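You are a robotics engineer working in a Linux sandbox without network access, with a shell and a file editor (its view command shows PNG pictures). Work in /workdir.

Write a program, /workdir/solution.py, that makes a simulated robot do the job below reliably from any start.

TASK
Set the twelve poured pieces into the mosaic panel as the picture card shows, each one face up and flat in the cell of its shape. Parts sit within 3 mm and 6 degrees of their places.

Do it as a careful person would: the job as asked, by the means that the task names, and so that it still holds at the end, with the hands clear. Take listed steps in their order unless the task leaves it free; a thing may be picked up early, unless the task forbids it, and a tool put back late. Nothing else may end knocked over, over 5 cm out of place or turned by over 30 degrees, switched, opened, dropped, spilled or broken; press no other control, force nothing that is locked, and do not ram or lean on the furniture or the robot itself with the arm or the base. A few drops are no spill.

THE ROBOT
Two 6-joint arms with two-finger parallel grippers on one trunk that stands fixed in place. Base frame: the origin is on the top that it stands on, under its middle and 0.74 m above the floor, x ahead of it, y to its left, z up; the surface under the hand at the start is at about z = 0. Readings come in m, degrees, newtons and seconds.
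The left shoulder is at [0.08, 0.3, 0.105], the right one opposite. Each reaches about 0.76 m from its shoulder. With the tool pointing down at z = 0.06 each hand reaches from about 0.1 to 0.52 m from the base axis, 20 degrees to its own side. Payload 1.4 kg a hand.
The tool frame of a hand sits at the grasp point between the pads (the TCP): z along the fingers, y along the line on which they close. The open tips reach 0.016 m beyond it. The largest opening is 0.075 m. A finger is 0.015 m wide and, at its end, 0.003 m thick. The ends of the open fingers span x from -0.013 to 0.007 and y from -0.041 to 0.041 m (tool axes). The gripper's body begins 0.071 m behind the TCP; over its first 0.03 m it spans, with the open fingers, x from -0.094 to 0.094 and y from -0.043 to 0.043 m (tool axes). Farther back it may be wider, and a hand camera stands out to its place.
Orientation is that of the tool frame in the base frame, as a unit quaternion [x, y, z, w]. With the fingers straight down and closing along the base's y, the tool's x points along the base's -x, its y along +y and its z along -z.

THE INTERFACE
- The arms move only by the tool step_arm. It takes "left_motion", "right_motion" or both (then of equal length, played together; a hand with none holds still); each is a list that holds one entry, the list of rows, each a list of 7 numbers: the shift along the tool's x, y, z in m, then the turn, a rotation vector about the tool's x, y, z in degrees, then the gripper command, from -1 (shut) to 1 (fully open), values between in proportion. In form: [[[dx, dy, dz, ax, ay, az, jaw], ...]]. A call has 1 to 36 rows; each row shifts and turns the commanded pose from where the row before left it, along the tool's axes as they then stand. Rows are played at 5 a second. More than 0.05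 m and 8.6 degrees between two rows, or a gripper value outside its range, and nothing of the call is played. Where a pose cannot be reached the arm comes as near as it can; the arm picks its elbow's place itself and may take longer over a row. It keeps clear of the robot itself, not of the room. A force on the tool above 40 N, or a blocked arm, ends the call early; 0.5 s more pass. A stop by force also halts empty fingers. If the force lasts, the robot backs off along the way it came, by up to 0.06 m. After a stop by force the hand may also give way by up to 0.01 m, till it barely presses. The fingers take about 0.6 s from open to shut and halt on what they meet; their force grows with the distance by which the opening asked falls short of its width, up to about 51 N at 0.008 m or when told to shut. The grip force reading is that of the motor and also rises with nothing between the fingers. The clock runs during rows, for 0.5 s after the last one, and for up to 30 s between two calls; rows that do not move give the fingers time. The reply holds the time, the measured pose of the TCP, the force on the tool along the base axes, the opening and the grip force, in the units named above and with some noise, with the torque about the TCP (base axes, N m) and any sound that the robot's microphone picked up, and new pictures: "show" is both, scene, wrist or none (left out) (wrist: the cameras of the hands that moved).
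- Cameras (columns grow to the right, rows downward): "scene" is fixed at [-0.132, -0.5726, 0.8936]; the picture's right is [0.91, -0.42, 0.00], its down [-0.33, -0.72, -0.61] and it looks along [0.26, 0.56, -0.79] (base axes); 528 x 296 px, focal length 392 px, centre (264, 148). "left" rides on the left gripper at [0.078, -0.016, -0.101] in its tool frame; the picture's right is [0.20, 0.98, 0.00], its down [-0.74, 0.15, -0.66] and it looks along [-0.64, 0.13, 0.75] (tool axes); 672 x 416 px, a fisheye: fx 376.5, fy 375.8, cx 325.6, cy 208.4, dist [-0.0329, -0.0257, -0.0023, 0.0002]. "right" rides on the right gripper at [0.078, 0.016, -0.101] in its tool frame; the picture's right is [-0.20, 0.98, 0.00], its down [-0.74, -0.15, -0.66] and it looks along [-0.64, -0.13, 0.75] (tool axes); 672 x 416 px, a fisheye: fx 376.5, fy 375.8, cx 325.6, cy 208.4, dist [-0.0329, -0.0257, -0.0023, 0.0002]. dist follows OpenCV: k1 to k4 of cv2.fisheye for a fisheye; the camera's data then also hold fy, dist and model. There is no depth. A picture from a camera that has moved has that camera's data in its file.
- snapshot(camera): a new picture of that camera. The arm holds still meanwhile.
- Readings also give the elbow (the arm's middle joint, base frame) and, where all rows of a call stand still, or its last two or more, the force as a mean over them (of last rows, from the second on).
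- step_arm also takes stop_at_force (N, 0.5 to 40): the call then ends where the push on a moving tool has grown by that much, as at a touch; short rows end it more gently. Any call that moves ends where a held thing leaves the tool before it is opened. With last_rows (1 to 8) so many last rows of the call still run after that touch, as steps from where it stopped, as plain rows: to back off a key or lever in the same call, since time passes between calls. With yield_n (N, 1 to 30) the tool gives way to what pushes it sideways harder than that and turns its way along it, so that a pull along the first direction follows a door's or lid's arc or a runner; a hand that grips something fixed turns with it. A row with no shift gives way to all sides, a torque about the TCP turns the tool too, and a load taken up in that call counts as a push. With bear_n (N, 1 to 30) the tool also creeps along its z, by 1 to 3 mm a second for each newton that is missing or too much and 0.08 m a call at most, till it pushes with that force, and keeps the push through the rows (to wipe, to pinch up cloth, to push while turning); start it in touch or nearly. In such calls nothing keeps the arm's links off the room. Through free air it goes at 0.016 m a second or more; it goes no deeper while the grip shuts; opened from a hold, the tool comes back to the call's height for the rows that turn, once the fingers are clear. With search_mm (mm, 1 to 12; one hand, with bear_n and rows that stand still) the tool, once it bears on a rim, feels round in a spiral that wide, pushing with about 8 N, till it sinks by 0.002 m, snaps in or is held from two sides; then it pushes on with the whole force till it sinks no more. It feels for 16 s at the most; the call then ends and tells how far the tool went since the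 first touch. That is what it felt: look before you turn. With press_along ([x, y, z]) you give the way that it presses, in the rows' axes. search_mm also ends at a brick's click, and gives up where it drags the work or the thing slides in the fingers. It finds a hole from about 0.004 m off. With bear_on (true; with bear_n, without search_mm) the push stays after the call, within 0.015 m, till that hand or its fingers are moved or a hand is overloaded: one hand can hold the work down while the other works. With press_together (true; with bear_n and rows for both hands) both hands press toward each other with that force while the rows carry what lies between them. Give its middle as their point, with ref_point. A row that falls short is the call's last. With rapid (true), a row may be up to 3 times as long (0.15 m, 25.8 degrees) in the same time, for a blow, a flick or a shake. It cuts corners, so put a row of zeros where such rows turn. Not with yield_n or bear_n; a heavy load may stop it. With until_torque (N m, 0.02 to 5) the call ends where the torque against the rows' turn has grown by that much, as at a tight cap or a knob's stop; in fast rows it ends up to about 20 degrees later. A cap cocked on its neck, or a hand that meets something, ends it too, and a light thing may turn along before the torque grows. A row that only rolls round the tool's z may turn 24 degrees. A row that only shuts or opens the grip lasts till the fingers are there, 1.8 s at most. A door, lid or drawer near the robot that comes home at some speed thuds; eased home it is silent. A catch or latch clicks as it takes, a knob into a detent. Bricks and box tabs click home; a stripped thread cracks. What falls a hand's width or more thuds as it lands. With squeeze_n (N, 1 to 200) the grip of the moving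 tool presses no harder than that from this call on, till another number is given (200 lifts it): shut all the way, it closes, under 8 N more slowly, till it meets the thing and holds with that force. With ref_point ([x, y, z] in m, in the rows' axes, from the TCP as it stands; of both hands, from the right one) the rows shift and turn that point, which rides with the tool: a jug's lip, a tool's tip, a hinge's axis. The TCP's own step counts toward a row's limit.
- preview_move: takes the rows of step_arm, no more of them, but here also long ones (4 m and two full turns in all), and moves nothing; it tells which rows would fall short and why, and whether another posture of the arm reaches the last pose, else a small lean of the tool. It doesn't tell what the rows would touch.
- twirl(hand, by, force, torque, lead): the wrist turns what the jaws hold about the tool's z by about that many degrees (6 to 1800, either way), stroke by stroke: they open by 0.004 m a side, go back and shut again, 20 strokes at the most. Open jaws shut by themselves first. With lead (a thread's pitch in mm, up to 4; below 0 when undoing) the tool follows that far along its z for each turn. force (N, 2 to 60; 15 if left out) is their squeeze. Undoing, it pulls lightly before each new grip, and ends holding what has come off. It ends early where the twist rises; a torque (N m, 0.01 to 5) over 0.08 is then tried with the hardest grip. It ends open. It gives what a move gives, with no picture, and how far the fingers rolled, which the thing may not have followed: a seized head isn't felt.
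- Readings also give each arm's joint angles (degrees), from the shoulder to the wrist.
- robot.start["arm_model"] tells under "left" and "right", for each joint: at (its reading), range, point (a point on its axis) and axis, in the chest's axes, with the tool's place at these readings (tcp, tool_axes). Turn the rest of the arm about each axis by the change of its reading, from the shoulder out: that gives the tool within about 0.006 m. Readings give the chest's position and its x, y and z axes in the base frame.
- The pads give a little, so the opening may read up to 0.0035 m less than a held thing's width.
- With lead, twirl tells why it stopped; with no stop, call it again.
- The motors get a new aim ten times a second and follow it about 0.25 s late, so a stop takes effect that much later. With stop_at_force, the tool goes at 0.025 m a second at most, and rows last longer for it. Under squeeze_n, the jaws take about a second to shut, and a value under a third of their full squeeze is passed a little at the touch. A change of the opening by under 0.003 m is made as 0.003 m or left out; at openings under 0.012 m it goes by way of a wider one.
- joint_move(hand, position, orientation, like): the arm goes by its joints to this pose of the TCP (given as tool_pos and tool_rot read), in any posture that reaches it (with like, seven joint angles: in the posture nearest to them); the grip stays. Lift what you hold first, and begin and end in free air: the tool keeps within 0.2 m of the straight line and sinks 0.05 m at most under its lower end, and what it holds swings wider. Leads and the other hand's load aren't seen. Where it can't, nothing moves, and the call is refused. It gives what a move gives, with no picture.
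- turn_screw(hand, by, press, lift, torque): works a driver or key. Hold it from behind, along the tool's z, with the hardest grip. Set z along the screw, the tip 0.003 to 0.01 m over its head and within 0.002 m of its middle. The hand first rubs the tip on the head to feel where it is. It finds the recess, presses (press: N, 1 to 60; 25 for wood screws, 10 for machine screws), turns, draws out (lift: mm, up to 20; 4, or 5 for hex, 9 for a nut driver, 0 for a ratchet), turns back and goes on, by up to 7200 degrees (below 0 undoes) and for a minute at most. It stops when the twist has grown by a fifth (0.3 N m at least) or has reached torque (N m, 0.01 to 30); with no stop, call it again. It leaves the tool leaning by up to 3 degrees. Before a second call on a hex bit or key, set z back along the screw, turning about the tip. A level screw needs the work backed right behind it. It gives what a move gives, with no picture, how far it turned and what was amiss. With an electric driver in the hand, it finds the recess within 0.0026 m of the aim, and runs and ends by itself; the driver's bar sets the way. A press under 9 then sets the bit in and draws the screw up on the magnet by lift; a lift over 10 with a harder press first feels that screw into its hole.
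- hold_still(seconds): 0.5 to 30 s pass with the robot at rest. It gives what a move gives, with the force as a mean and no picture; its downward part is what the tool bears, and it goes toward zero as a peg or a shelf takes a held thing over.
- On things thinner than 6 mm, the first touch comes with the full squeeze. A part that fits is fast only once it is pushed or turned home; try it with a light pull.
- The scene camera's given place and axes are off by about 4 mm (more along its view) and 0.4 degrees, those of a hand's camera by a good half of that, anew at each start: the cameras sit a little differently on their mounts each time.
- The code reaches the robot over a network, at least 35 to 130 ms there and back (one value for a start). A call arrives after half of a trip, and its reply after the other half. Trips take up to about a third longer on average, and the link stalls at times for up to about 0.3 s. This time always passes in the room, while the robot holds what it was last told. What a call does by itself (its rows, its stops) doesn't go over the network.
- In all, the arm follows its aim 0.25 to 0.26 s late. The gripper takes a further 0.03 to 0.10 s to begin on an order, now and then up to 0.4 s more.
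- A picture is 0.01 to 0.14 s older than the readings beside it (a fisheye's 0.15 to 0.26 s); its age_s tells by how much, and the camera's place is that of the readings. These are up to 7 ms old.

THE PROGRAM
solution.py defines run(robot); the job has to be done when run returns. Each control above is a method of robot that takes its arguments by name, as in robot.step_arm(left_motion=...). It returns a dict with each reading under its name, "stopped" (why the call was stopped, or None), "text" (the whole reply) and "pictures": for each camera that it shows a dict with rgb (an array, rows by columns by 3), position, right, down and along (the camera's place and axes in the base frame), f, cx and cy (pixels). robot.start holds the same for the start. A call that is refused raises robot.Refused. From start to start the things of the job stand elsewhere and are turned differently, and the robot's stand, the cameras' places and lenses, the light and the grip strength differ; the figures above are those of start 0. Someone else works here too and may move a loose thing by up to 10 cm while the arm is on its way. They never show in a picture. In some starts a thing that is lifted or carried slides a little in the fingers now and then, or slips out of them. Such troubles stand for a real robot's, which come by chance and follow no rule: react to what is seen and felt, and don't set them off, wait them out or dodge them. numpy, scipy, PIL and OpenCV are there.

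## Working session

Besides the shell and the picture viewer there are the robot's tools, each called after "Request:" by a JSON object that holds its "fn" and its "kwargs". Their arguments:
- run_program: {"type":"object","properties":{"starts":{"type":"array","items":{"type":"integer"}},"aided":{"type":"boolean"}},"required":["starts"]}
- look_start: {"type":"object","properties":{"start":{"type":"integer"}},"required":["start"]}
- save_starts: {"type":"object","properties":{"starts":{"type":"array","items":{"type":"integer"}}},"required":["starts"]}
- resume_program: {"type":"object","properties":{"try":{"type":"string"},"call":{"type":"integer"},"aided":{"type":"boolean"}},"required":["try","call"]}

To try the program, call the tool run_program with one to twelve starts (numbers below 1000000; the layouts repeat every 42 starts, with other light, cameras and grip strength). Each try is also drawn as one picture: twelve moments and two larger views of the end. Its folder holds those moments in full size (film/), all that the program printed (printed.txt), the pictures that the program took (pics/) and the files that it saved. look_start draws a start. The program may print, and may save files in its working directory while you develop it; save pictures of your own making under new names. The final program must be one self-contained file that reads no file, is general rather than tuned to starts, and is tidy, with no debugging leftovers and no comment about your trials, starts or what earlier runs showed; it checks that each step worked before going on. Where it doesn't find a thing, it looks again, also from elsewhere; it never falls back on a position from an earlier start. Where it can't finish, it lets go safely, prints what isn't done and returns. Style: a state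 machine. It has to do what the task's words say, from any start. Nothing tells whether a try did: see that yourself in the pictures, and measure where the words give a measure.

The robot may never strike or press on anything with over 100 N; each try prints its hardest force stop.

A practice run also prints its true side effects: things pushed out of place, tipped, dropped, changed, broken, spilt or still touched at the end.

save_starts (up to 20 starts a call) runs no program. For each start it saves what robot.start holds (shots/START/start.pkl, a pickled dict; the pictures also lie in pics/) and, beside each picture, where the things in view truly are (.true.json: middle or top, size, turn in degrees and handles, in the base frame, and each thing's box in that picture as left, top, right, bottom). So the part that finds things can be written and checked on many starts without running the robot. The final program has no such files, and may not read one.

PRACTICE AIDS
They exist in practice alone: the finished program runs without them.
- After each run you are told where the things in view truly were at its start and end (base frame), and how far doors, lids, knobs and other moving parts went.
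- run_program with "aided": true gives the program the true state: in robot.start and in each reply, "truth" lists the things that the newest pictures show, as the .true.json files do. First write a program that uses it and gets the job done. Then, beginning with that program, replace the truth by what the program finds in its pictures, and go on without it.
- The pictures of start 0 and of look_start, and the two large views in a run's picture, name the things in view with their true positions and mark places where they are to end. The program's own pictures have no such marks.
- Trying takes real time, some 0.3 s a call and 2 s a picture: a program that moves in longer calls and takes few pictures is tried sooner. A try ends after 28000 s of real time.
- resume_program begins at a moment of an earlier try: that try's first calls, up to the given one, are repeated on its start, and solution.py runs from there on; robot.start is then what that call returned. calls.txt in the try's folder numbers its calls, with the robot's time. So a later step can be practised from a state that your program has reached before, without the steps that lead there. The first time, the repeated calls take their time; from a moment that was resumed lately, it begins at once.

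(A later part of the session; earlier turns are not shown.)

```bash
cd /workdir; python3 -c "
import json,pickle,glob,os
for i in list(range(44))+[84]:
    if not os.path.exists(f'shots/{i}'): continue
    t=json.load(open(f'shots/{i}/pics/000_scene.true.json'))['things']
    s=pickle.load(open(f'shots/{i}/start.pkl','rb'))
    P=[x for x in t if x['name']=='mosaic panel']
    print(i,[(p['centre'],p['yaw'],p['size']) for p in P], len([x for x in t if 'piece' in x['name']]), [ (x['name'],x['centre'][:2]) for x in t if 'piece' not in x['name'] and 'panel' not in x['name']][:3])
    print('    ',[tuple(int(1000*v) for v in x['size'][:2]) for x in t if 'piece' in x['name']], set(x['tilt'] for x in t if 'piece' in x['name']))
"
```

```text
0 [([0.289, 0.038, 0.011], -175.0, [0.224, 0.174, 0.021])] 12 [('paint bottle', [0.54, 0.41]), ('grooved mold wall', [0.28, -0.42]), ('grooved mold wall', [0.28, -0.495])]
     [(46, 48), (56, 56), (60, 40), (53, 56), (51, 58), (52, 55), (59, 52), (49, 56), (38, 45), (54, 48), (57, 55), (57, 41)] {0}
1 [([0.307, -0.005, 0.011], 168.0, [0.224, 0.174, 0.021])] 12 [('grooved mold wall', [0.38, -0.52]), ('paint bottle', [0.64, 0.31]), ('paint bottle', [0.67, 0.39])]
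     [(46, 48), (56, 56), (60, 40), (53, 56), (51, 58), (52, 55), (59, 52), (49, 56), (38, 45), (54, 48), (57, 55), (57, 41)] {0}
2 [([0.233, 0.03, 0.011], 13.0, [0.224, 0.174, 0.021])] 12 [('grooved mold wall', [0.38, -0.42]), ('grooved mold wall', [0.38, -0.495]), ('paint bottle', [0.64, 0.41])]
     [(46, 48), (56, 56), (60, 40), (53, 56), (51, 58), (52, 55), (59, 52), (49, 56), (38, 45), (54, 48), (57, 55), (57, 41)] {0}
3 [([0.33, 0.024, 0.011], -92.0, [0.224, 0.174, 0.021])] 12 [('grooved mold wall', [0.38, -0.42]), ('grooved mold wall', [0.38, -0.495]), ('paint bottle', [0.64, 0.41])]
     [(46, 48), (56, 56), (60, 40), (53, 56), (51, 58), (52, 55), (59, 52), (49, 56), (38, 45), (54, 48), (57, 55), (57, 41)] {0}
4 [([0.287, 0.05, 0.011], -86.0, [0.224, 0.174, 0.021])] 11 [('grooved mold wall', [0.33, -0.37]), ('grooved mold wall', [0.33, -0.445]), ('paint bottle', [0.59, 0.46])]
     [(46, 48), (56, 56), (60, 40), (53, 56), (51, 58), (59, 52), (49, 56), (38, 45), (54, 48), (57, 55), (57, 41)] {0}
5 [([0.332, 0.038, 0.011], 88.0, [0.224, 0.174, 0.021])] 12 [('grooved mold wall', [0.38, -0.42]), ('grooved mold wall', [0.38, -0.495]), ('paint bottle', [0.64, 0.41])]
     [(46, 48), (56, 56), (60, 40), (53, 56), (51, 58), (52, 55), (59, 52), (49, 56), (38, 45), (54, 48), (57, 55), (57, 41)] {0}
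6 [([0.334, 0.045, 0.011], -90.0, [0.224, 0.174, 0.021])] 12 [('grooved mold wall', [0.38, -0.42]), ('grooved mold wall', [0.38, -0.495]), ('paint bottle', [0.64, 0.41])]
     [(46, 48), (56, 56), (60, 40), (53, 56), (51, 58), (52, 55), (59, 52), (49, 56), (38, 45), (54, 48), (57, 55), (57, 41)] {0}
7 [([0.35, 0.09, 0.011], -90.0, [0.224, 0.174, 0.021])] 12 [('grooved mold wall', [0.38, -0.37]), ('grooved mold wall', [0.38, -0.445]), ('picture card', [0.59, 0.128])]
     [(46, 48), (56, 56), (60, 40), (53, 56), (51, 58), (52, 55), (59, 52), (49, 56), (38, 45), (54, 48), (57, 55), (57, 41)] {0}
8 [([0.317, 0.005, 0.011], -15.0, [0.224, 0.174, 0.021])] 11 [('grooved mold wall', [0.38, -0.52]), ('paint bottle', [0.64, 0.31]), ('paint bottle', [0.67, 0.39])]
     [(46, 48), (56, 56), (60, 40), (53, 56), (51, 58), (59, 52), (49, 56), (38, 45), (54, 48), (57, 55), (57, 41)] {0}
9 [([0.359, -0.017, 0.011], -2.0, [0.224, 0.174, 0.021])] 12 [('paint bottle', [0.64, 0.31]), ('grooved mold wall', [0.38, -0.52]), ('paint bottle', [0.67, 0.39])]
     [(46, 48), (56, 56), (60, 40), (53, 56), (51, 58), (52, 55), (59, 52), (49, 56), (38, 45), (54, 48), (57, 55), (57, 41)] {0}
10 [([0.313, 0.089, 0.011], -92.0, [0.224, 0.174, 0.021])] 12 [('grooved mold wall', [0.33, -0.37]), ('grooved mold wall', [0.33, -0.445]), ('paint bottle', [0.59, 0.46])]
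     [(46, 48), (56, 56), (60, 40), (53, 56), (51, 58), (52, 55), (59, 52), (49, 56), (38, 45), (54, 48), (57, 55), (57, 41)] {0}
11 [([0.35, 0.14, 0.011], -90.0, [0.224, 0.174, 0.021])] 11 [('grooved mold wall', [0.38, -0.32]), ('grooved mold wall', [0.38, -0.395]), ('round mold core', [0.47, -0.54])]
     [(46, 48), (56, 56), (60, 40), (53, 56), (51, 58), (52, 55), (59, 52), (49, 56), (38, 45), (54, 48), (57, 41)] {0}
12 [([0.35, 0.04, 0.011], -90.0, [0.224, 0.174, 0.021])] 12 [('grooved mold wall', [0.38, -0.42]), ('grooved mold wall', [0.38, -0.495]), ('paint bottle', [0.64, 0.41])]
     [(46, 48), (56, 56), (60, 40), (53, 56), (51, 58), (52, 55), (59, 52), (49, 56), (38, 45), (54, 48), (57, 55), (57, 41)] {0}
13 [([0.345, 0.005, 0.011], -84.0, [0.224, 0.174, 0.021])] 12 [('grooved mold wall', [0.38, -0.42]), ('grooved mold wall', [0.38, -0.495]), ('paint bottle', [0.64, 0.41])]
     [(46, 48), (56, 56), (60, 40), (53, 56), (51, 58), (52, 55), (59, 52), (49, 56), (38, 45), (54, 48), (57, 55), (57, 41)] {0}
14 [([0.391, 0.198, 0.011], -172.0, [0.224, 0.174, 0.021])] 12 [('grooved mold wall', [0.38, -0.32]), ('grooved mold wall', [0.38, -0.395]), ('round mold core', [0.47, -0.54])]
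     [(46, 48), (56, 56), (60, 40), (53, 56), (51, 58), (52, 55), (59, 52), (49, 56), (38, 45), (54, 48), (57, 55), (57, 41)] {0}
15 [([0.221, 0.033, 0.011], -163.0, [0.224, 0.174, 0.021])] 12 [('grooved mold wall', [0.33, -0.37]), ('grooved mold wall', [0.33, -0.445]), ('paint bottle', [0.59, 0.46])]
     [(46, 48), (56, 56), (60, 40), (53, 56), (51, 58), (52, 55), (59, 52), (49, 56), (38, 45), (54, 48), (57, 55), (57, 41)] {0}
16 [([0.331, 0.207, 0.011], -87.0, [0.224, 0.174, 0.021])] 12 [('grooved mold wall', [0.38, -0.295]), ('grooved mold wall', [0.38, -0.22]), ('round mold core', [0.47, -0.44])]
     [(46, 48), (56, 56), (60, 40), (53, 56), (51, 58), (52, 55), (59, 52), (49, 56), (38, 45), (54, 48), (57, 55), (57, 41)] {0}
17 [([0.398, 0.13, 0.011], 172.0, [0.224, 0.174, 0.021])] 12 [('grooved mold wall', [0.38, -0.42]), ('grooved mold wall', [0.38, -0.495]), ('paint bottle', [0.64, 0.41])]
     [(46, 48), (56, 56), (60, 40), (53, 56), (51, 58), (52, 55), (59, 52), (49, 56), (38, 45), (54, 48), (57, 55), (57, 41)] {0}
18 [([0.35, 0.09, 0.011], -90.0, [0.224, 0.174, 0.021])] 12 [('grooved mold wall', [0.38, -0.37]), ('grooved mold wall', [0.38, -0.445]), ('paint bottle', [0.64, 0.46])]
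     [(46, 48), (56, 56), (60, 40), (53, 56), (51, 58), (52, 55), (59, 52), (49, 56), (38, 45), (54, 48), (57, 55), (57, 41)] {0}
19 [([0.337, -0.065, 0.011], -89.0, [0.224, 0.174, 0.021])] 12 [('grooved mold wall', [0.38, -0.52]), ('paint bottle', [0.64, 0.31]), ('paint bottle', [0.67, 0.39])]
     [(46, 48), (56, 56), (60, 40), (53, 56), (51, 58), (52, 55), (59, 52), (49, 56), (38, 45), (54, 48), (57, 55), (57, 41)] {0}
20 [([0.365, 0.071, 0.011], 87.0, [0.224, 0.174, 0.021])] 12 [('grooved mold wall', [0.38, -0.32]), ('grooved mold wall', [0.38, -0.395]), ('picture card', [0.613, 0.176])]
     [(46, 48), (56, 56), (60, 40), (53, 56), (51, 58), (52, 55), (59, 52), (49, 56), (38, 45), (54, 48), (57, 55), (57, 41)] {0}
21 [([0.339, 0.013, 0.011], -88.0, [0.224, 0.174, 0.021])] 12 [('grooved mold wall', [0.38, -0.42]), ('grooved mold wall', [0.38, -0.495]), ('paint bottle', [0.64, 0.41])]
     [(46, 48), (56, 56), (60, 40), (53, 56), (51, 58), (52, 55), (59, 52), (49, 56), (38, 45), (54, 48), (57, 55), (57, 41)] {0}
22 [([0.387, 0.04, 0.011], 94.0, [0.224, 0.174, 0.021])] 12 [('grooved mold wall', [0.38, -0.42]), ('grooved mold wall', [0.38, -0.495]), ('paint bottle', [0.64, 0.41])]
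     [(46, 48), (56, 56), (60, 40), (53, 56), (51, 58), (52, 55), (59, 52), (49, 56), (38, 45), (54, 48), (57, 55), (57, 41)] {0}
23 [([0.304, 0.064, 0.011], -89.0, [0.224, 0.174, 0.021])] 10 [('grooved mold wall', [0.33, -0.42]), ('paint bottle', [0.59, 0.41]), ('grooved mold wall', [0.33, -0.495])]
     [(56, 56), (60, 40), (53, 56), (51, 58), (52, 55), (59, 52), (38, 45), (54, 48), (57, 55), (57, 41)] {0}
24 [([0.345, 0.152, 0.011], -90.0, [0.224, 0.174, 0.021])] 12 [('grooved mold wall', [0.38, -0.32]), ('grooved mold wall', [0.38, -0.395]), ('round mold core', [0.47, -0.54])]
     [(46, 48), (56, 56), (60, 40), (53, 56), (51, 58), (52, 55), (59, 52), (49, 56), (38, 45), (54, 48), (57, 55), (57, 41)] {0}
25 [([0.362, 0.066, 0.011], -163.0, [0.224, 0.174, 0.021])] 12 [('grooved mold wall', [0.38, -0.42]), ('grooved mold wall', [0.38, -0.495]), ('paint bottle', [0.64, 0.41])]
     [(46, 48), (56, 56), (60, 40), (53, 56), (51, 58), (52, 55), (59, 52), (49, 56), (38, 45), (54, 48), (57, 55), (57, 41)] {0}
26 [([0.371, -0.047, 0.011], -84.0, [0.224, 0.174, 0.021])] 11 [('grooved mold wall', [0.38, -0.52]), ('paint bottle', [0.64, 0.31]), ('paint bottle', [0.67, 0.39])]
     [(46, 48), (56, 56), (60, 40), (53, 56), (51, 58), (59, 52), (49, 56), (38, 45), (54, 48), (57, 55), (57, 41)] {0}
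27 [([0.235, 0.052, 0.011], -89.0, [0.224, 0.174, 0.021])] 10 [('grooved mold wall', [0.38, -0.42]), ('grooved mold wall', [0.38, -0.495]), ('paint bottle', [0.64, 0.41])]
     [(46, 48), (56, 56), (60, 40), (53, 56), (51, 58), (52, 55), (59, 52), (38, 45), (54, 48), (57, 55)] {0}
28 [([0.35, 0.04, 0.011], -90.0, [0.224, 0.174, 0.021])] 12 [('grooved mold wall', [0.38, -0.42]), ('grooved mold wall', [0.38, -0.495]), ('paint bottle', [0.64, 0.41])]
     [(46, 48), (56, 56), (60, 40), (53, 56), (51, 58), (52, 55), (59, 52), (49, 56), (38, 45), (54, 48), (57, 55), (57, 41)] {0}
29 [([0.396, 0.257, 0.011], 3.0, [0.224, 0.174, 0.021])] 12 [('grooved mold wall', [0.38, -0.295]), ('grooved mold wall', [0.38, -0.22]), ('round mold core', [0.47, -0.44])]
     [(46, 48), (56, 56), (60, 40), (53, 56), (51, 58), (52, 55), (59, 52), (49, 56), (38, 45), (54, 48), (57, 55), (57, 41)] {0}
30 [([0.287, 0.229, 0.011], -86.0, [0.224, 0.174, 0.021])] 12 [('grooved mold wall', [0.33, -0.27]), ('grooved mold wall', [0.33, -0.345]), ('picture card', [0.58, 0.217])]
     [(46, 48), (56, 56), (60, 40), (53, 56), (51, 58), (52, 55), (59, 52), (49, 56), (38, 45), (54, 48), (57, 55), (57, 41)] {0}
31 [([0.394, 0.159, 0.011], 96.0, [0.224, 0.174, 0.021])] 12 [('grooved mold wall', [0.38, -0.32]), ('grooved mold wall', [0.38, -0.395]), ('picture card', [0.607, 0.146])]
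     [(46, 48), (56, 56), (60, 40), (53, 56), (51, 58), (52, 55), (59, 52), (49, 56), (38, 45), (54, 48), (57, 55), (57, 41)] {0}
32 [([0.391, -0.037, 0.011], 175.0, [0.224, 0.174, 0.021])] 12 [('grooved mold wall', [0.38, -0.47]), ('paint bottle', [0.64, 0.36]), ('grooved mold wall', [0.38, -0.545])]
     [(46, 48), (56, 56), (60, 40), (53, 56), (51, 58), (52, 55), (59, 52), (49, 56), (38, 45), (54, 48), (57, 55), (57, 41)] {0}
33 [([0.35, 0.14, 0.011], -90.0, [0.224, 0.174, 0.021])] 11 [('grooved mold wall', [0.38, -0.32]), ('grooved mold wall', [0.38, -0.395]), ('round mold core', [0.47, -0.54])]
     [(46, 48), (56, 56), (60, 40), (53, 56), (51, 58), (59, 52), (49, 56), (38, 45), (54, 48), (57, 55), (57, 41)] {0}
34 [([0.347, -0.077, 0.011], -90.0, [0.224, 0.174, 0.021])] 12 [('grooved mold wall', [0.38, -0.52]), ('paint bottle', [0.64, 0.31]), ('paint bottle', [0.67, 0.39])]
     [(46, 48), (56, 56), (60, 40), (53, 56), (51, 58), (52, 55), (59, 52), (49, 56), (38, 45), (54, 48), (57, 55), (57, 41)] {0}
35 [([0.265, 0.032, 0.011], 152.0, [0.224, 0.174, 0.021])] 12 [('grooved mold wall', [0.38, -0.42]), ('grooved mold wall', [0.38, -0.495]), ('paint bottle', [0.64, 0.41])]
     [(46, 48), (56, 56), (60, 40), (53, 56), (51, 58), (52, 55), (59, 52), (49, 56), (38, 45), (54, 48), (57, 55), (57, 41)] {0}
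36 [([0.396, 0.048, 0.011], -78.0, [0.224, 0.174, 0.021])] 12 [('grooved mold wall', [0.38, -0.42]), ('grooved mold wall', [0.38, -0.495]), ('paint bottle', [0.64, 0.41])]
     [(46, 48), (56, 56), (60, 40), (53, 56), (51, 58), (52, 55), (59, 52), (49, 56), (38, 45), (54, 48), (57, 55), (57, 41)] {0}
37 [([0.35, 0.34, 0.011], -90.0, [0.224, 0.174, 0.021])] 12 [('round mold core', [0.47, -0.34]), ('grooved mold wall', [0.38, -0.195]), ('mold base plate', [0.34, -0.42])]
     [(46, 48), (56, 56), (60, 40), (53, 56), (51, 58), (52, 55), (59, 52), (49, 56), (38, 45), (54, 48), (57, 55), (57, 41)] {0}
38 [([0.312, 0.034, 0.011], 3.0, [0.224, 0.174, 0.021])] 11 [('grooved mold wall', [0.38, -0.42]), ('grooved mold wall', [0.38, -0.495]), ('paint bottle', [0.64, 0.41])]
     [(46, 48), (56, 56), (60, 40), (53, 56), (51, 58), (52, 55), (59, 52), (38, 45), (54, 48), (57, 55), (57, 41)] {0}
39 [([0.35, -0.16, 0.011], -90.0, [0.224, 0.174, 0.021])] 12 [('paint bottle', [0.64, 0.21]), ('paint bottle', [0.67, 0.29]), ('picture card', [0.647, -0.145])]
     [(46, 48), (56, 56), (60, 40), (53, 56), (51, 58), (52, 55), (59, 52), (49, 56), (38, 45), (54, 48), (57, 55), (57, 41)] {0}
40 [([0.243, 0.072, 0.011], -97.0, [0.224, 0.174, 0.021])] 11 [('grooved mold wall', [0.38, -0.32]), ('grooved mold wall', [0.38, -0.395]), ('round mold core', [0.47, -0.54])]
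     [(46, 48), (56, 56), (60, 40), (53, 56), (51, 58), (59, 52), (49, 56), (38, 45), (54, 48), (57, 55), (57, 41)] {0}
41 [([0.287, 0.097, 0.011], 90.0, [0.224, 0.174, 0.021])] 12 [('grooved mold wall', [0.33, -0.37]), ('grooved mold wall', [0.33, -0.445]), ('picture card', [0.584, 0.133])]
     [(46, 48), (56, 56), (60, 40), (53, 56), (51, 58), (52, 55), (59, 52), (49, 56), (38, 45), (54, 48), (57, 55), (57, 41)] {0}
42 [([0.289, 0.038, 0.011], -175.0, [0.224, 0.174, 0.021])] 12 [('paint bottle', [0.54, 0.41]), ('grooved mold wall', [0.28, -0.42]), ('grooved mold wall', [0.28, -0.495])]
     [(46, 48), (56, 56), (60, 40), (53, 56), (51, 58), (52, 55), (59, 52), (49, 56), (38, 45), (54, 48), (57, 55), (57, 41)] {0}
43 [([0.307, -0.005, 0.011], 168.0, [0.224, 0.174, 0.021])] 12 [('grooved mold wall', [0.38, -0.52]), ('paint bottle', [0.64, 0.31]), ('paint bottle', [0.67, 0.39])]
     [(46, 48), (56, 56), (60, 40), (53, 56), (51, 58), (52, 55), (59, 52), (49, 56), (38, 45), (54, 48), (57, 55), (57, 41)] {0}
84 [([0.289, 0.038, 0.011], -175.0, [0.224, 0.174, 0.021])] 12 [('paint bottle', [0.54, 0.41]), ('grooved mold wall', [0.28, -0.42]), ('grooved mold wall', [0.28, -0.495])]
     [(46, 48), (56, 56), (60, 40), (53, 56), (51, 58), (52, 55), (59, 52), (49, 56), (38, 45), (54, 48), (57, 55), (57, 41)] {0}
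```

```bash
mkdir -p /workdir/dev; cd /workdir; cat > dev/layouts.py <<'E'
import json,pickle,cv2,numpy as np
SZ=[(46, 48), (56, 56), (60, 40), (53, 56), (51, 58), (52, 55), (59, 52), (49, 56), (38, 45), (54, 48), (57, 55), (57, 41)]
def things(i):
    out={}
    for c in ['scene','left','right']:
        for x in json.load(open(f'/workdir/shots/{i}/pics/000_{c}.true.json'))['things']:
            out[(x['name'],tuple(x['centre']))]=x
    return list(out.values())
if __name__=='__main__':
    tiles=[]
    S=300
    for i in range(42):
        im=np.full((260,400,3),255,np.uint8)
        def px(p): return (int(200-p[1]*S),int(235-p[0]*S))
        s=pickle.load(open(f'/workdir/shots/{i}/start.pkl','rb'))
        for y in (.3,-.3):
            cv2.circle(im,px((.06,y)),int(.05*S),(0,0,0),1)
            cv2.circle(im,px((.06,y)),int(.5*S),(200,200,200),1)
        cv2.circle(im,px((0,0)),int(.04*S),(0,0,0),1)
        for h in ('left','right'): cv2.drawMarker(im,px(s[h+'_tool_pos']),(255,0,0),0,8)
        for x in things(i):
            a=np.radians(x['yaw']);R=np.array([[np.cos(a),-np.sin(a)],[np.sin(a),np.cos(a)]])
            q=np.array([[1,1],[1,-1],[-1,-1],[-1,1]])*np.array(x['size'][:2])/2@R.T+x['centre'][:2]
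            col=(0,0,255) if 'piece' in x['name'] else (0,120,0) if 'panel' in x['name'] else (255,0,255) if 'card' in x['name'] else (100,100,100)
            cv2.polylines(im,[np.array([px(p) for p in q])],True,col,1)
            if 'piece' in x['name']:
                k=SZ.index(tuple(int(1000*v) for v in x['size'][:2]))
                p=px(x['centre']);cv2.putText(im,str(k),(p[0]-5,p[1]+4),0,.33,(0,0,0))
        cv2.putText(im,str(i),(3,15),0,.5,(0,0,0))
        cv2.rectangle(im,(0,0),(399,259),(0,0,0))
        tiles.append(im)
    tiles+= [tiles[0]*0]*6
    cv2.imwrite('/tmp/a.png',np.vstack([np.hstack(tiles[i:i+4]) for i in range(0,24,4)]))
    cv2.imwrite('/tmp/b.png',np.vstack([np.hstack(tiles[i:i+4]) for i in range(24,44,4)]))
    names={}
    for i in range(42):
        for x in things(i): names.setdefault(x['name'],[]).append((i,x))
    for n,v in names.items(): print(n,len(v),v[0])
    for i,x in names['picture card']: print(i,x)
    P=np.array([x['centre'] for i,x in names['poured mosaic piece']]);print(P.min(0),P.max(0))
E
python3 dev/layouts.py
```

```text
mosaic panel 42 (0, {'name': 'mosaic panel', 'centre': [0.289, 0.038, 0.011], 'size': [0.224, 0.174, 0.021], 'yaw': -175.0, 'tilt': 0, 'foot_top_z': [0.0, 0.021], 'box': [533, -135, 702, 94]})
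poured mosaic piece 493 (0, {'name': 'poured mosaic piece', 'centre': [0.081, -0.079, 0.008], 'size': [0.046, 0.048, 0.016], 'yaw': 34.0, 'tilt': 0, 'foot_top_z': [0.0, 0.016]})
paint bottle 39 (0, {'name': 'paint bottle', 'centre': [0.54, 0.41, 0.093], 'size': [0.054, 0.054, 0.186], 'yaw': -100.0, 'tilt': 0, 'foot_top_z': [0.0, 0.186]})
grooved mold wall 76 (0, {'name': 'grooved mold wall', 'centre': [0.28, -0.42, 0.02], 'size': [0.28, 0.022, 0.04], 'yaw': -180.0, 'tilt': 0, 'foot_top_z': [0.0, 0.04], 'box': [-63, -173, 245, 196]})
picture card 13 (4, {'name': 'picture card', 'centre': [0.584, 0.09, 0.133], 'size': [0.42, 0.193, 0.265], 'yaw': -90.0, 'tilt': 0, 'foot_top_z': [0.0, 0.265], 'box': [464, 72, 709, 546]})
round mold core 8 (11, {'name': 'round mold core', 'centre': [0.47, -0.54, 0.009], 'size': [0.04, 0.04, 0.018], 'yaw': -90.0, 'tilt': 0, 'foot_top_z': [0.0, 0.018], 'box': [70, 229, 112, 275]})
mold base plate 1 (37, {'name': 'mold base plate', 'centre': [0.34, -0.42, 0.038], 'size': [0.29, 0.124, 0.075], 'yaw': -90.0, 'tilt': 0, 'foot_top_z': [0.0, 0.075], 'box': [-52, -112, 371, 194]})
4 {'name': 'picture card', 'centre': [0.584, 0.09, 0.133], 'size': [0.42, 0.193, 0.265], 'yaw': -90.0, 'tilt': 0, 'foot_top_z': [0.0, 0.265], 'box': [464, 72, 709, 546]}
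7 {'name': 'picture card', 'centre': [0.59, 0.128, 0.133], 'size': [0.42, 0.193, 0.265], 'yaw': -88.0, 'tilt': 0, 'foot_top_z': [0.0, 0.265], 'box': [481, 107, 711, 549]}
8 {'name': 'picture card', 'centre': [0.599, -0.081, 0.133], 'size': [0.42, 0.193, 0.265], 'yaw': -92.0, 'tilt': 0, 'foot_top_z': [0.0, 0.265], 'box': [348, 123, 713, 573]}
11 {'name': 'picture card', 'centre': [0.639, 0.128, 0.133], 'size': [0.42, 0.193, 0.265], 'yaw': -89.0, 'tilt': 0, 'foot_top_z': [0.0, 0.265], 'box': [481, 121, 712, 559]}
20 {'name': 'picture card', 'centre': [0.613, 0.176, 0.133], 'size': [0.42, 0.193, 0.265], 'yaw': -91.0, 'tilt': 0, 'foot_top_z': [0.0, 0.265], 'box': [503, 113, 711, 535]}
23 {'name': 'picture card', 'centre': [0.592, 0.032, 0.133], 'size': [0.42, 0.193, 0.265], 'yaw': -92.0, 'tilt': 0, 'foot_top_z': [0.0, 0.265], 'box': [426, 80, 710, 572]}
27 {'name': 'picture card', 'centre': [0.616, 0.028, 0.133], 'size': [0.42, 0.193, 0.265], 'yaw': -92.0, 'tilt': 0, 'foot_top_z': [0.0, 0.265], 'box': [434, 129, 713, 555]}
30 {'name': 'picture card', 'centre': [0.58, 0.217, 0.133], 'size': [0.42, 0.193, 0.265], 'yaw': -91.0, 'tilt': 0, 'foot_top_z': [0.0, 0.265], 'box': [573, 85, 708, 430]}
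31 {'name': 'picture card', 'centre': [0.607, 0.146, 0.133], 'size': [0.42, 0.193, 0.265], 'yaw': -91.0, 'tilt': 0, 'foot_top_z': [0.0, 0.265], 'box': [493, 127, 712, 552]}
33 {'name': 'picture card', 'centre': [0.644, 0.096, 0.133], 'size': [0.42, 0.193, 0.265], 'yaw': -89.0, 'tilt': 0, 'foot_top_z': [0.0, 0.265], 'box': [471, 149, 713, 558]}
39 {'name': 'picture card', 'centre': [0.647, -0.145, 0.133], 'size': [0.42, 0.193, 0.265], 'yaw': -90.0, 'tilt': 0, 'foot_top_z': [0.0, 0.265], 'box': [301, 163, 714, 557]}
40 {'name': 'picture card', 'centre': [0.647, 0.14, 0.133], 'size': [0.42, 0.193, 0.265], 'yaw': -90.0, 'tilt': 0, 'foot_top_z': [0.0, 0.265], 'box': [492, 141, 713, 539]}
41 {'name': 'picture card', 'centre': [0.584, 0.133, 0.133], 'size': [0.42, 0.193, 0.265], 'yaw': -88.0, 'tilt': 0, 'foot_top_z': [0.0, 0.265], 'box': [486, 92, 710, 534]}
[ 0.022 -0.479  0.008] [0.628 0.736 0.008]
```

View /tmp/a.png

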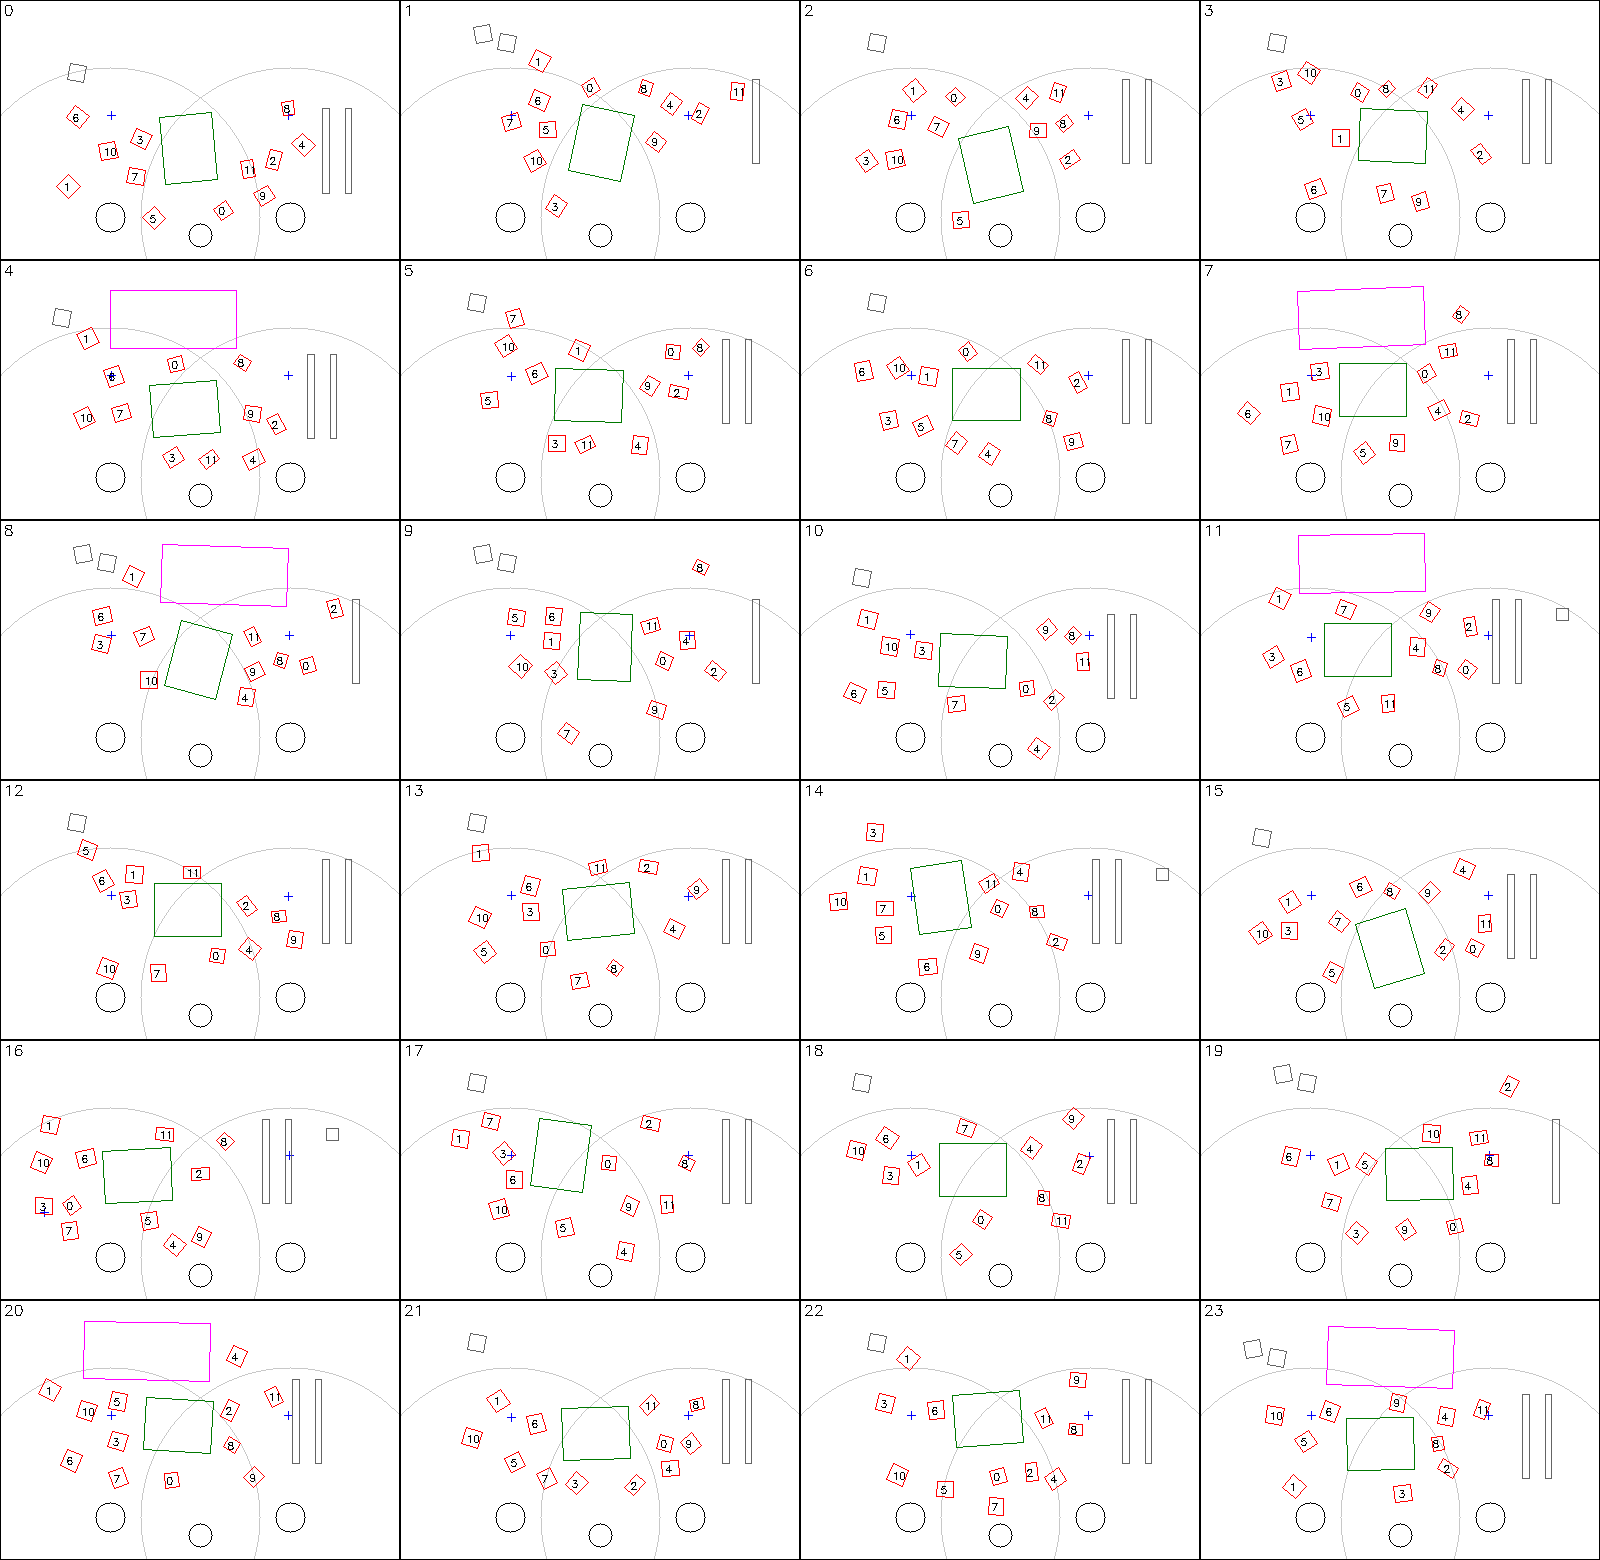

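View /tmp/b.png

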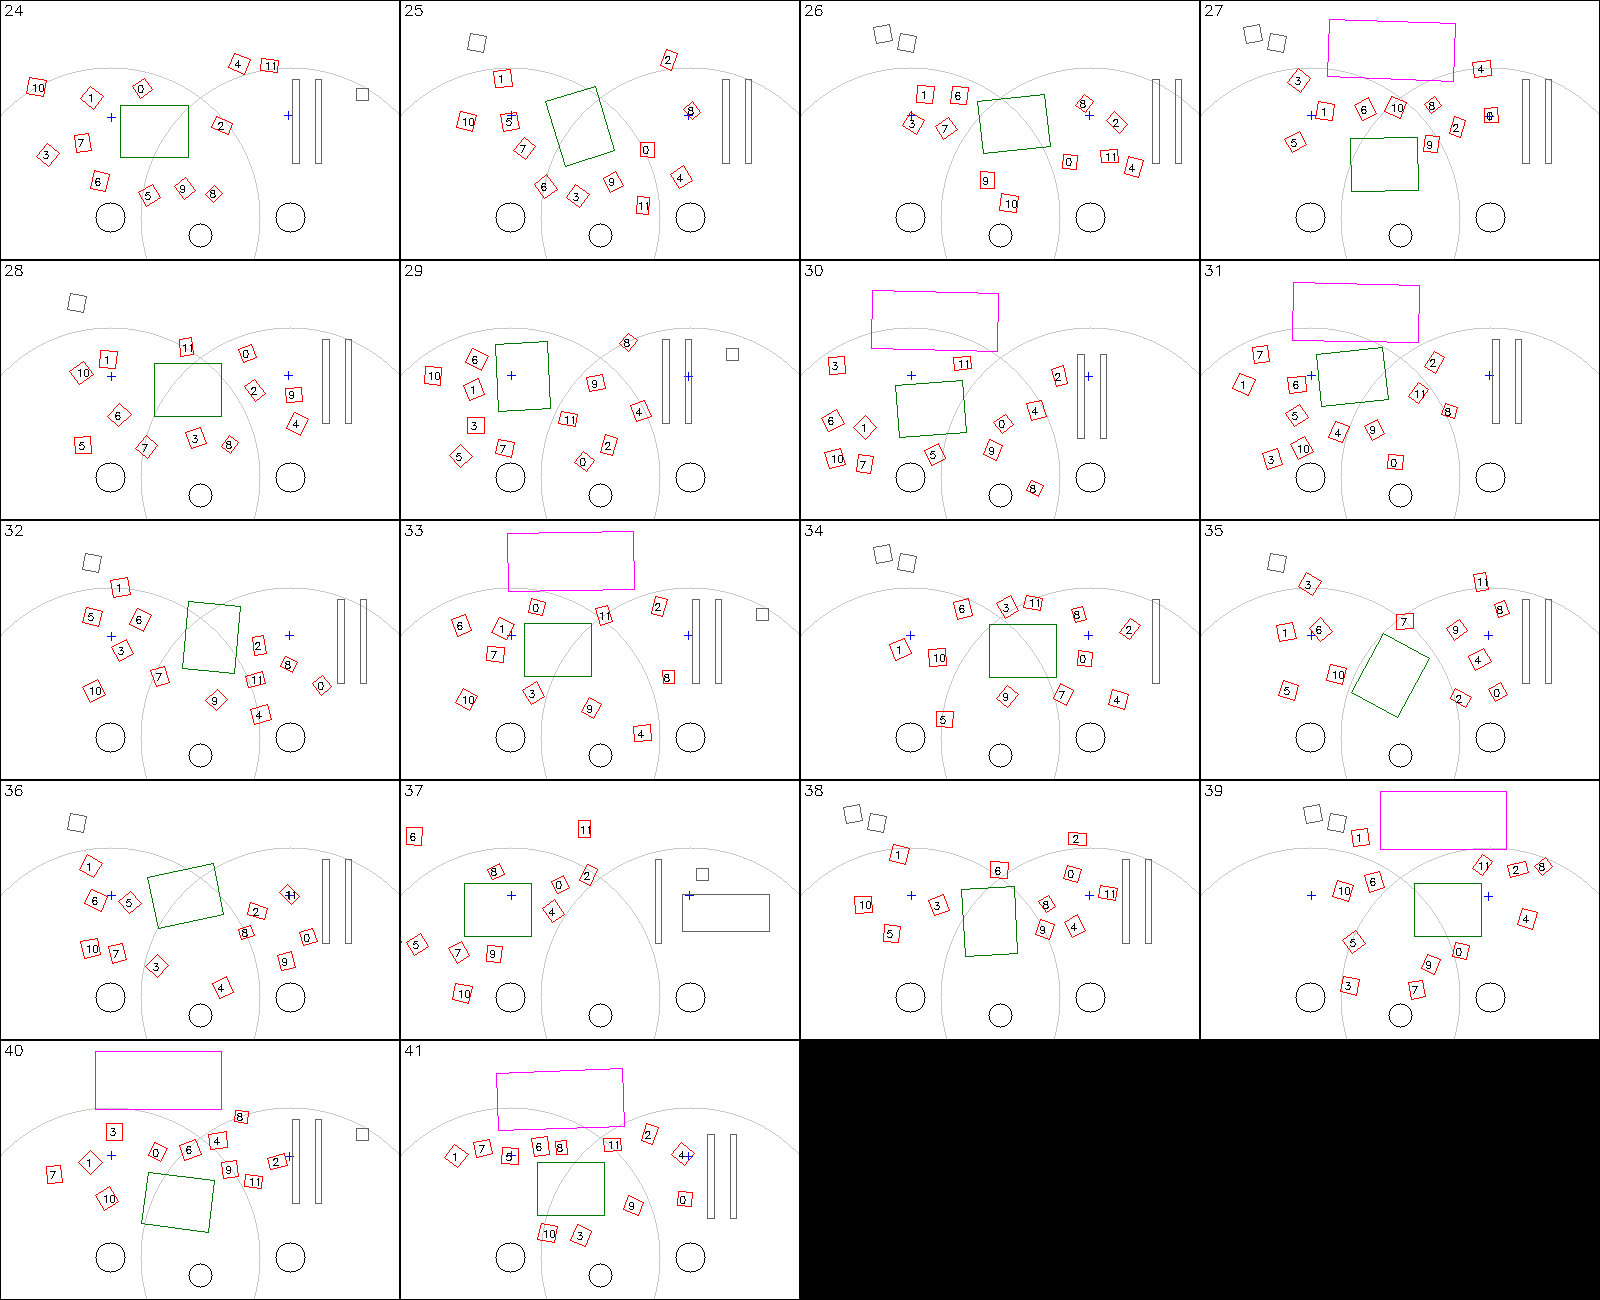

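```bash
cd /workdir; cat > dev/k0.py <<'E'
import pickle,numpy as np
from scipy.spatial.transform import Rotation as Ro
np.set_printoptions(precision=4,suppress=True)
for i in [0,1,16,37]:
  s=pickle.load(open(f'/workdir/shots/{i}/start.pkl','rb'))
  print(i,s['chest position'],s['chest axes'])
  for h in ['left','right']:
    m=s['arm_model'][h]
    P=np.array(m['point']);A=np.array(m['axis']);tcp=np.array(m['tcp']);Rt=np.array(m['tool_axes']).T
    q0=np.array([0,0,0,90,0,90,0.]);q0=np.array([0,0,0,90,90,90,0.])
    for j in range(7):
        if j==2: continue
        R=Ro.from_rotvec(A[j]/np.linalg.norm(A[j])*np.radians(q0[j]-m['at'][j])).as_matrix()
        P[j+1:]=(P[j+1:]-P[j])@R.T+P[j];A[j+1:]=A[j+1:]@R.T;tcp=R@(tcp-P[j])+P[j];Rt=R@Rt
    print(h,m['at'],m['range']);
    if i<2: print(np.hstack([P,A]));
    print(tcp,Rt.ravel())
    p=s['pictures'][h];R=Ro.from_quat(s[h+'_tool_rot']).as_matrix()
    print('cam',R.T@(p['position']-s[h+'_tool_pos']),R.T@p['right'],R.T@p['along'],p['f'],p['fy'],p['cx'],p['cy'],p['dist'],p['rgb'].shape)
E
python3 dev/k0.py
```

```text
0 [0.0001, -0.0002, 0.1051] [[1.0, 0.0, 0.0], [0.0, 1.0, 0.0], [0.0, 0.0, 1.0]]
left [0.43, 25.52, 0.0, 76.27, 79.09, 89.62, 0.37] [[-148.0, 173.0], [-88.0, 118.0], [0.0, 0.0], [2.0, 175.0], [-88.0, 88.0], [2.0, 178.0], [-118.0, 118.0]]
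[[ 0.06    0.3    -0.0409  0.      0.     -1.    ]
 [ 0.08    0.3     0.      0.0001  1.      0.    ]
 [ 0.08    0.3     0.      0.      0.      0.    ]
 [ 0.0799  0.3     0.264   0.0001  1.     -0.    ]
 [ 0.325   0.3     0.324   0.0001  1.     -0.    ]
 [ 0.3645  0.3     0.25    1.     -0.0001 -0.0001]
 [ 0.325   0.3     0.2147  0.0001  0.0001  1.    ]]
[0.281  0.2999 0.0837] [-1.     -0.     -0.0001 -0.      1.     -0.0001  0.0001 -0.0001 -1.    ]
cam [ 0.078  -0.0171 -0.1011] [ 0.2032  0.9792 -0.0021] [-0.644   0.1352  0.753 ] 376.5 375.8 325.6 208.4 [-0.0329 -0.0257 -0.0023  0.0002] (416, 672, 3)
right [0.4, 26.67, 0.0, 73.21, 81.94, 89.56, 0.29] [[-148.0, 173.0], [-88.0, 118.0], [0.0, 0.0], [2.0, 175.0], [-88.0, 88.0], [2.0, 178.0], [-118.0, 118.0]]
[[ 0.06   -0.3    -0.0409  0.      0.      1.    ]
 [ 0.08   -0.2999  0.     -0.      1.      0.    ]
 [ 0.08   -0.2999  0.      0.      0.      0.    ]
 [ 0.08   -0.3     0.2641 -0.      1.     -0.    ]
 [ 0.3249 -0.2999  0.324  -0.      1.     -0.    ]
 [ 0.3645 -0.3     0.25   -1.     -0.      0.0001]
 [ 0.325  -0.3     0.2147 -0.0001 -0.0001 -1.    ]]
[ 0.2809 -0.3     0.0838] [-1.     -0.     -0.0001  0.      1.     -0.0001  0.0001 -0.     -1.    ]
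cam [ 0.0797  0.0167 -0.0989] [-0.204   0.979  -0.0008] [-0.6436 -0.1335  0.7537] 376.5 375.8 325.6 208.4 [-0.0329 -0.0257 -0.0023  0.0002] (416, 672, 3)
1 [-0.0001, 0.0001, 0.1049] [[1.0, 0.0, 0.0], [0.0, 1.0, 0.0], [0.0, 0.0, 1.0]]
left [0.42, 25.57, 0.0, 76.35, 79.23, 89.59, 0.33] [[-148.0, 173.0], [-88.0, 118.0], [0.0, 0.0], [2.0, 175.0], [-88.0, 88.0], [2.0, 178.0], [-118.0, 118.0]]
[[ 0.06    0.3    -0.0409  0.      0.     -1.    ]
 [ 0.08    0.2999  0.     -0.      1.      0.    ]
 [ 0.08    0.2999  0.      0.      0.      0.    ]
 [ 0.0799  0.3     0.264  -0.      1.      0.    ]
 [ 0.3249  0.3     0.324  -0.      1.      0.    ]
 [ 0.3645  0.3     0.25    1.      0.      0.0001]
 [ 0.325   0.3001  0.2147 -0.0001 -0.      1.    ]]
[0.281  0.3    0.0837] [-1.     -0.      0.0001 -0.0001  1.      0.     -0.0001  0.     -1.    ]
cam [ 0.0782 -0.0158 -0.1012] [0.2048 0.9788 0.0001] [-0.6425  0.1344  0.7544] 376.5 375.8 325.6 208.4 [-0.0329 -0.0257 -0.0023  0.0002] (416, 672, 3)
right [0.41, 26.69, 0.0, 73.3, 81.9, 89.65, 0.4] [[-148.0, 173.0], [-88.0, 118.0], [0.0, 0.0], [2.0, 175.0], [-88.0, 88.0], [2.0, 178.0], [-118.0, 118.0]]
[[ 0.06   -0.3    -0.0409  0.      0.      1.    ]
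 [ 0.08   -0.2999 -0.      0.0001  1.      0.    ]
 [ 0.08   -0.2999 -0.      0.      0.      0.    ]
 [ 0.08   -0.3     0.264   0.0001  1.      0.    ]
 [ 0.325  -0.3     0.3241  0.0001  1.      0.    ]
 [ 0.3645 -0.3001  0.25   -1.      0.0001 -0.0001]
 [ 0.325  -0.3     0.2148  0.0001  0.     -1.    ]]
[ 0.281  -0.3     0.0838] [-1.      0.0001  0.0001  0.0001  1.      0.     -0.0001  0.     -1.    ]
cam [ 0.0767  0.0157 -0.0991] [-0.2017  0.9794 -0.0029] [-0.6441 -0.1305  0.7537] 376.5 375.8 325.6 208.4 [-0.0329 -0.0257 -0.0023  0.0002] (416, 672, 3)
16 [-0.0, 0.0001, 0.105] [[1.0, 0.0, 0.0], [0.0, 1.0, 0.0], [0.0, 0.0, 1.0]]
left [-48.22, 3.95, 0.0, 103.48, 72.42, 90.54, -48.17] [[-148.0, 173.0], [-88.0, 118.0], [0.0, 0.0], [2.0, 175.0], [-88.0, 88.0], [2.0, 178.0], [-118.0, 118.0]]
[0.281  0.3    0.0837] [-1.      0.0001 -0.0001  0.0001  1.     -0.0001  0.0001 -0.0001 -1.    ]
cam [ 0.0778 -0.0167 -0.1013] [ 0.2025  0.9792 -0.0005] [-0.6433  0.1334  0.7539] 376.5 375.8 325.6 208.4 [-0.0329 -0.0257 -0.0023  0.0002] (416, 672, 3)
right [0.37, 26.6, 0.0, 73.28, 81.98, 89.74, 0.44] [[-148.0, 173.0], [-88.0, 118.0], [0.0, 0.0], [2.0, 175.0], [-88.0, 88.0], [2.0, 178.0], [-118.0, 118.0]]
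[ 0.281  -0.3     0.0837] [-1.      0.0001  0.0001  0.0002  1.      0.0001  0.      0.     -1.    ]
cam [ 0.0792  0.0154 -0.0993] [-0.2036  0.9791 -0.001 ] [-0.644  -0.1329  0.7535] 376.5 375.8 325.6 208.4 [-0.0329 -0.0257 -0.0023  0.0002] (416, 672, 3)
37 [0.0001, -0.0, 0.1052] [[1.0, 0.0, 0.0], [0.0, 1.0, 0.0], [0.0, 0.0, 1.0]]
left [0.38, 25.52, 0.0, 76.33, 79.07, 89.68, 0.49] [[-148.0, 173.0], [-88.0, 118.0], [0.0, 0.0], [2.0, 175.0], [-88.0, 88.0], [2.0, 178.0], [-118.0, 118.0]]
[0.281  0.3    0.0838] [-1.      0.      0.0001  0.      1.     -0.     -0.0001 -0.0001 -1.    ]
cam [ 0.0785 -0.0167 -0.1013] [0.2048 0.9788 0.0004] [-0.6433  0.1343  0.7536] 376.5 375.8 325.6 208.4 [-0.0329 -0.0257 -0.0023  0.0002] (416, 672, 3)
right [0.35, 26.61, 0.0, 73.38, 81.73, 89.7, 0.5] [[-148.0, 173.0], [-88.0, 118.0], [0.0, 0.0], [2.0, 175.0], [-88.0, 88.0], [2.0, 178.0], [-118.0, 118.0]]
[ 0.281  -0.3     0.0837] [-1.0001 -0.0001  0.0001 -0.0001  1.     -0.0001 -0.0002 -0.0001 -1.    ]
cam [ 0.0784  0.0173 -0.0996] [-0.2015  0.9795  0.002 ] [-0.644  -0.134   0.7532] 376.5 375.8 325.6 208.4 [-0.0329 -0.0257 -0.0023  0.0002] (416, 672, 3)
```

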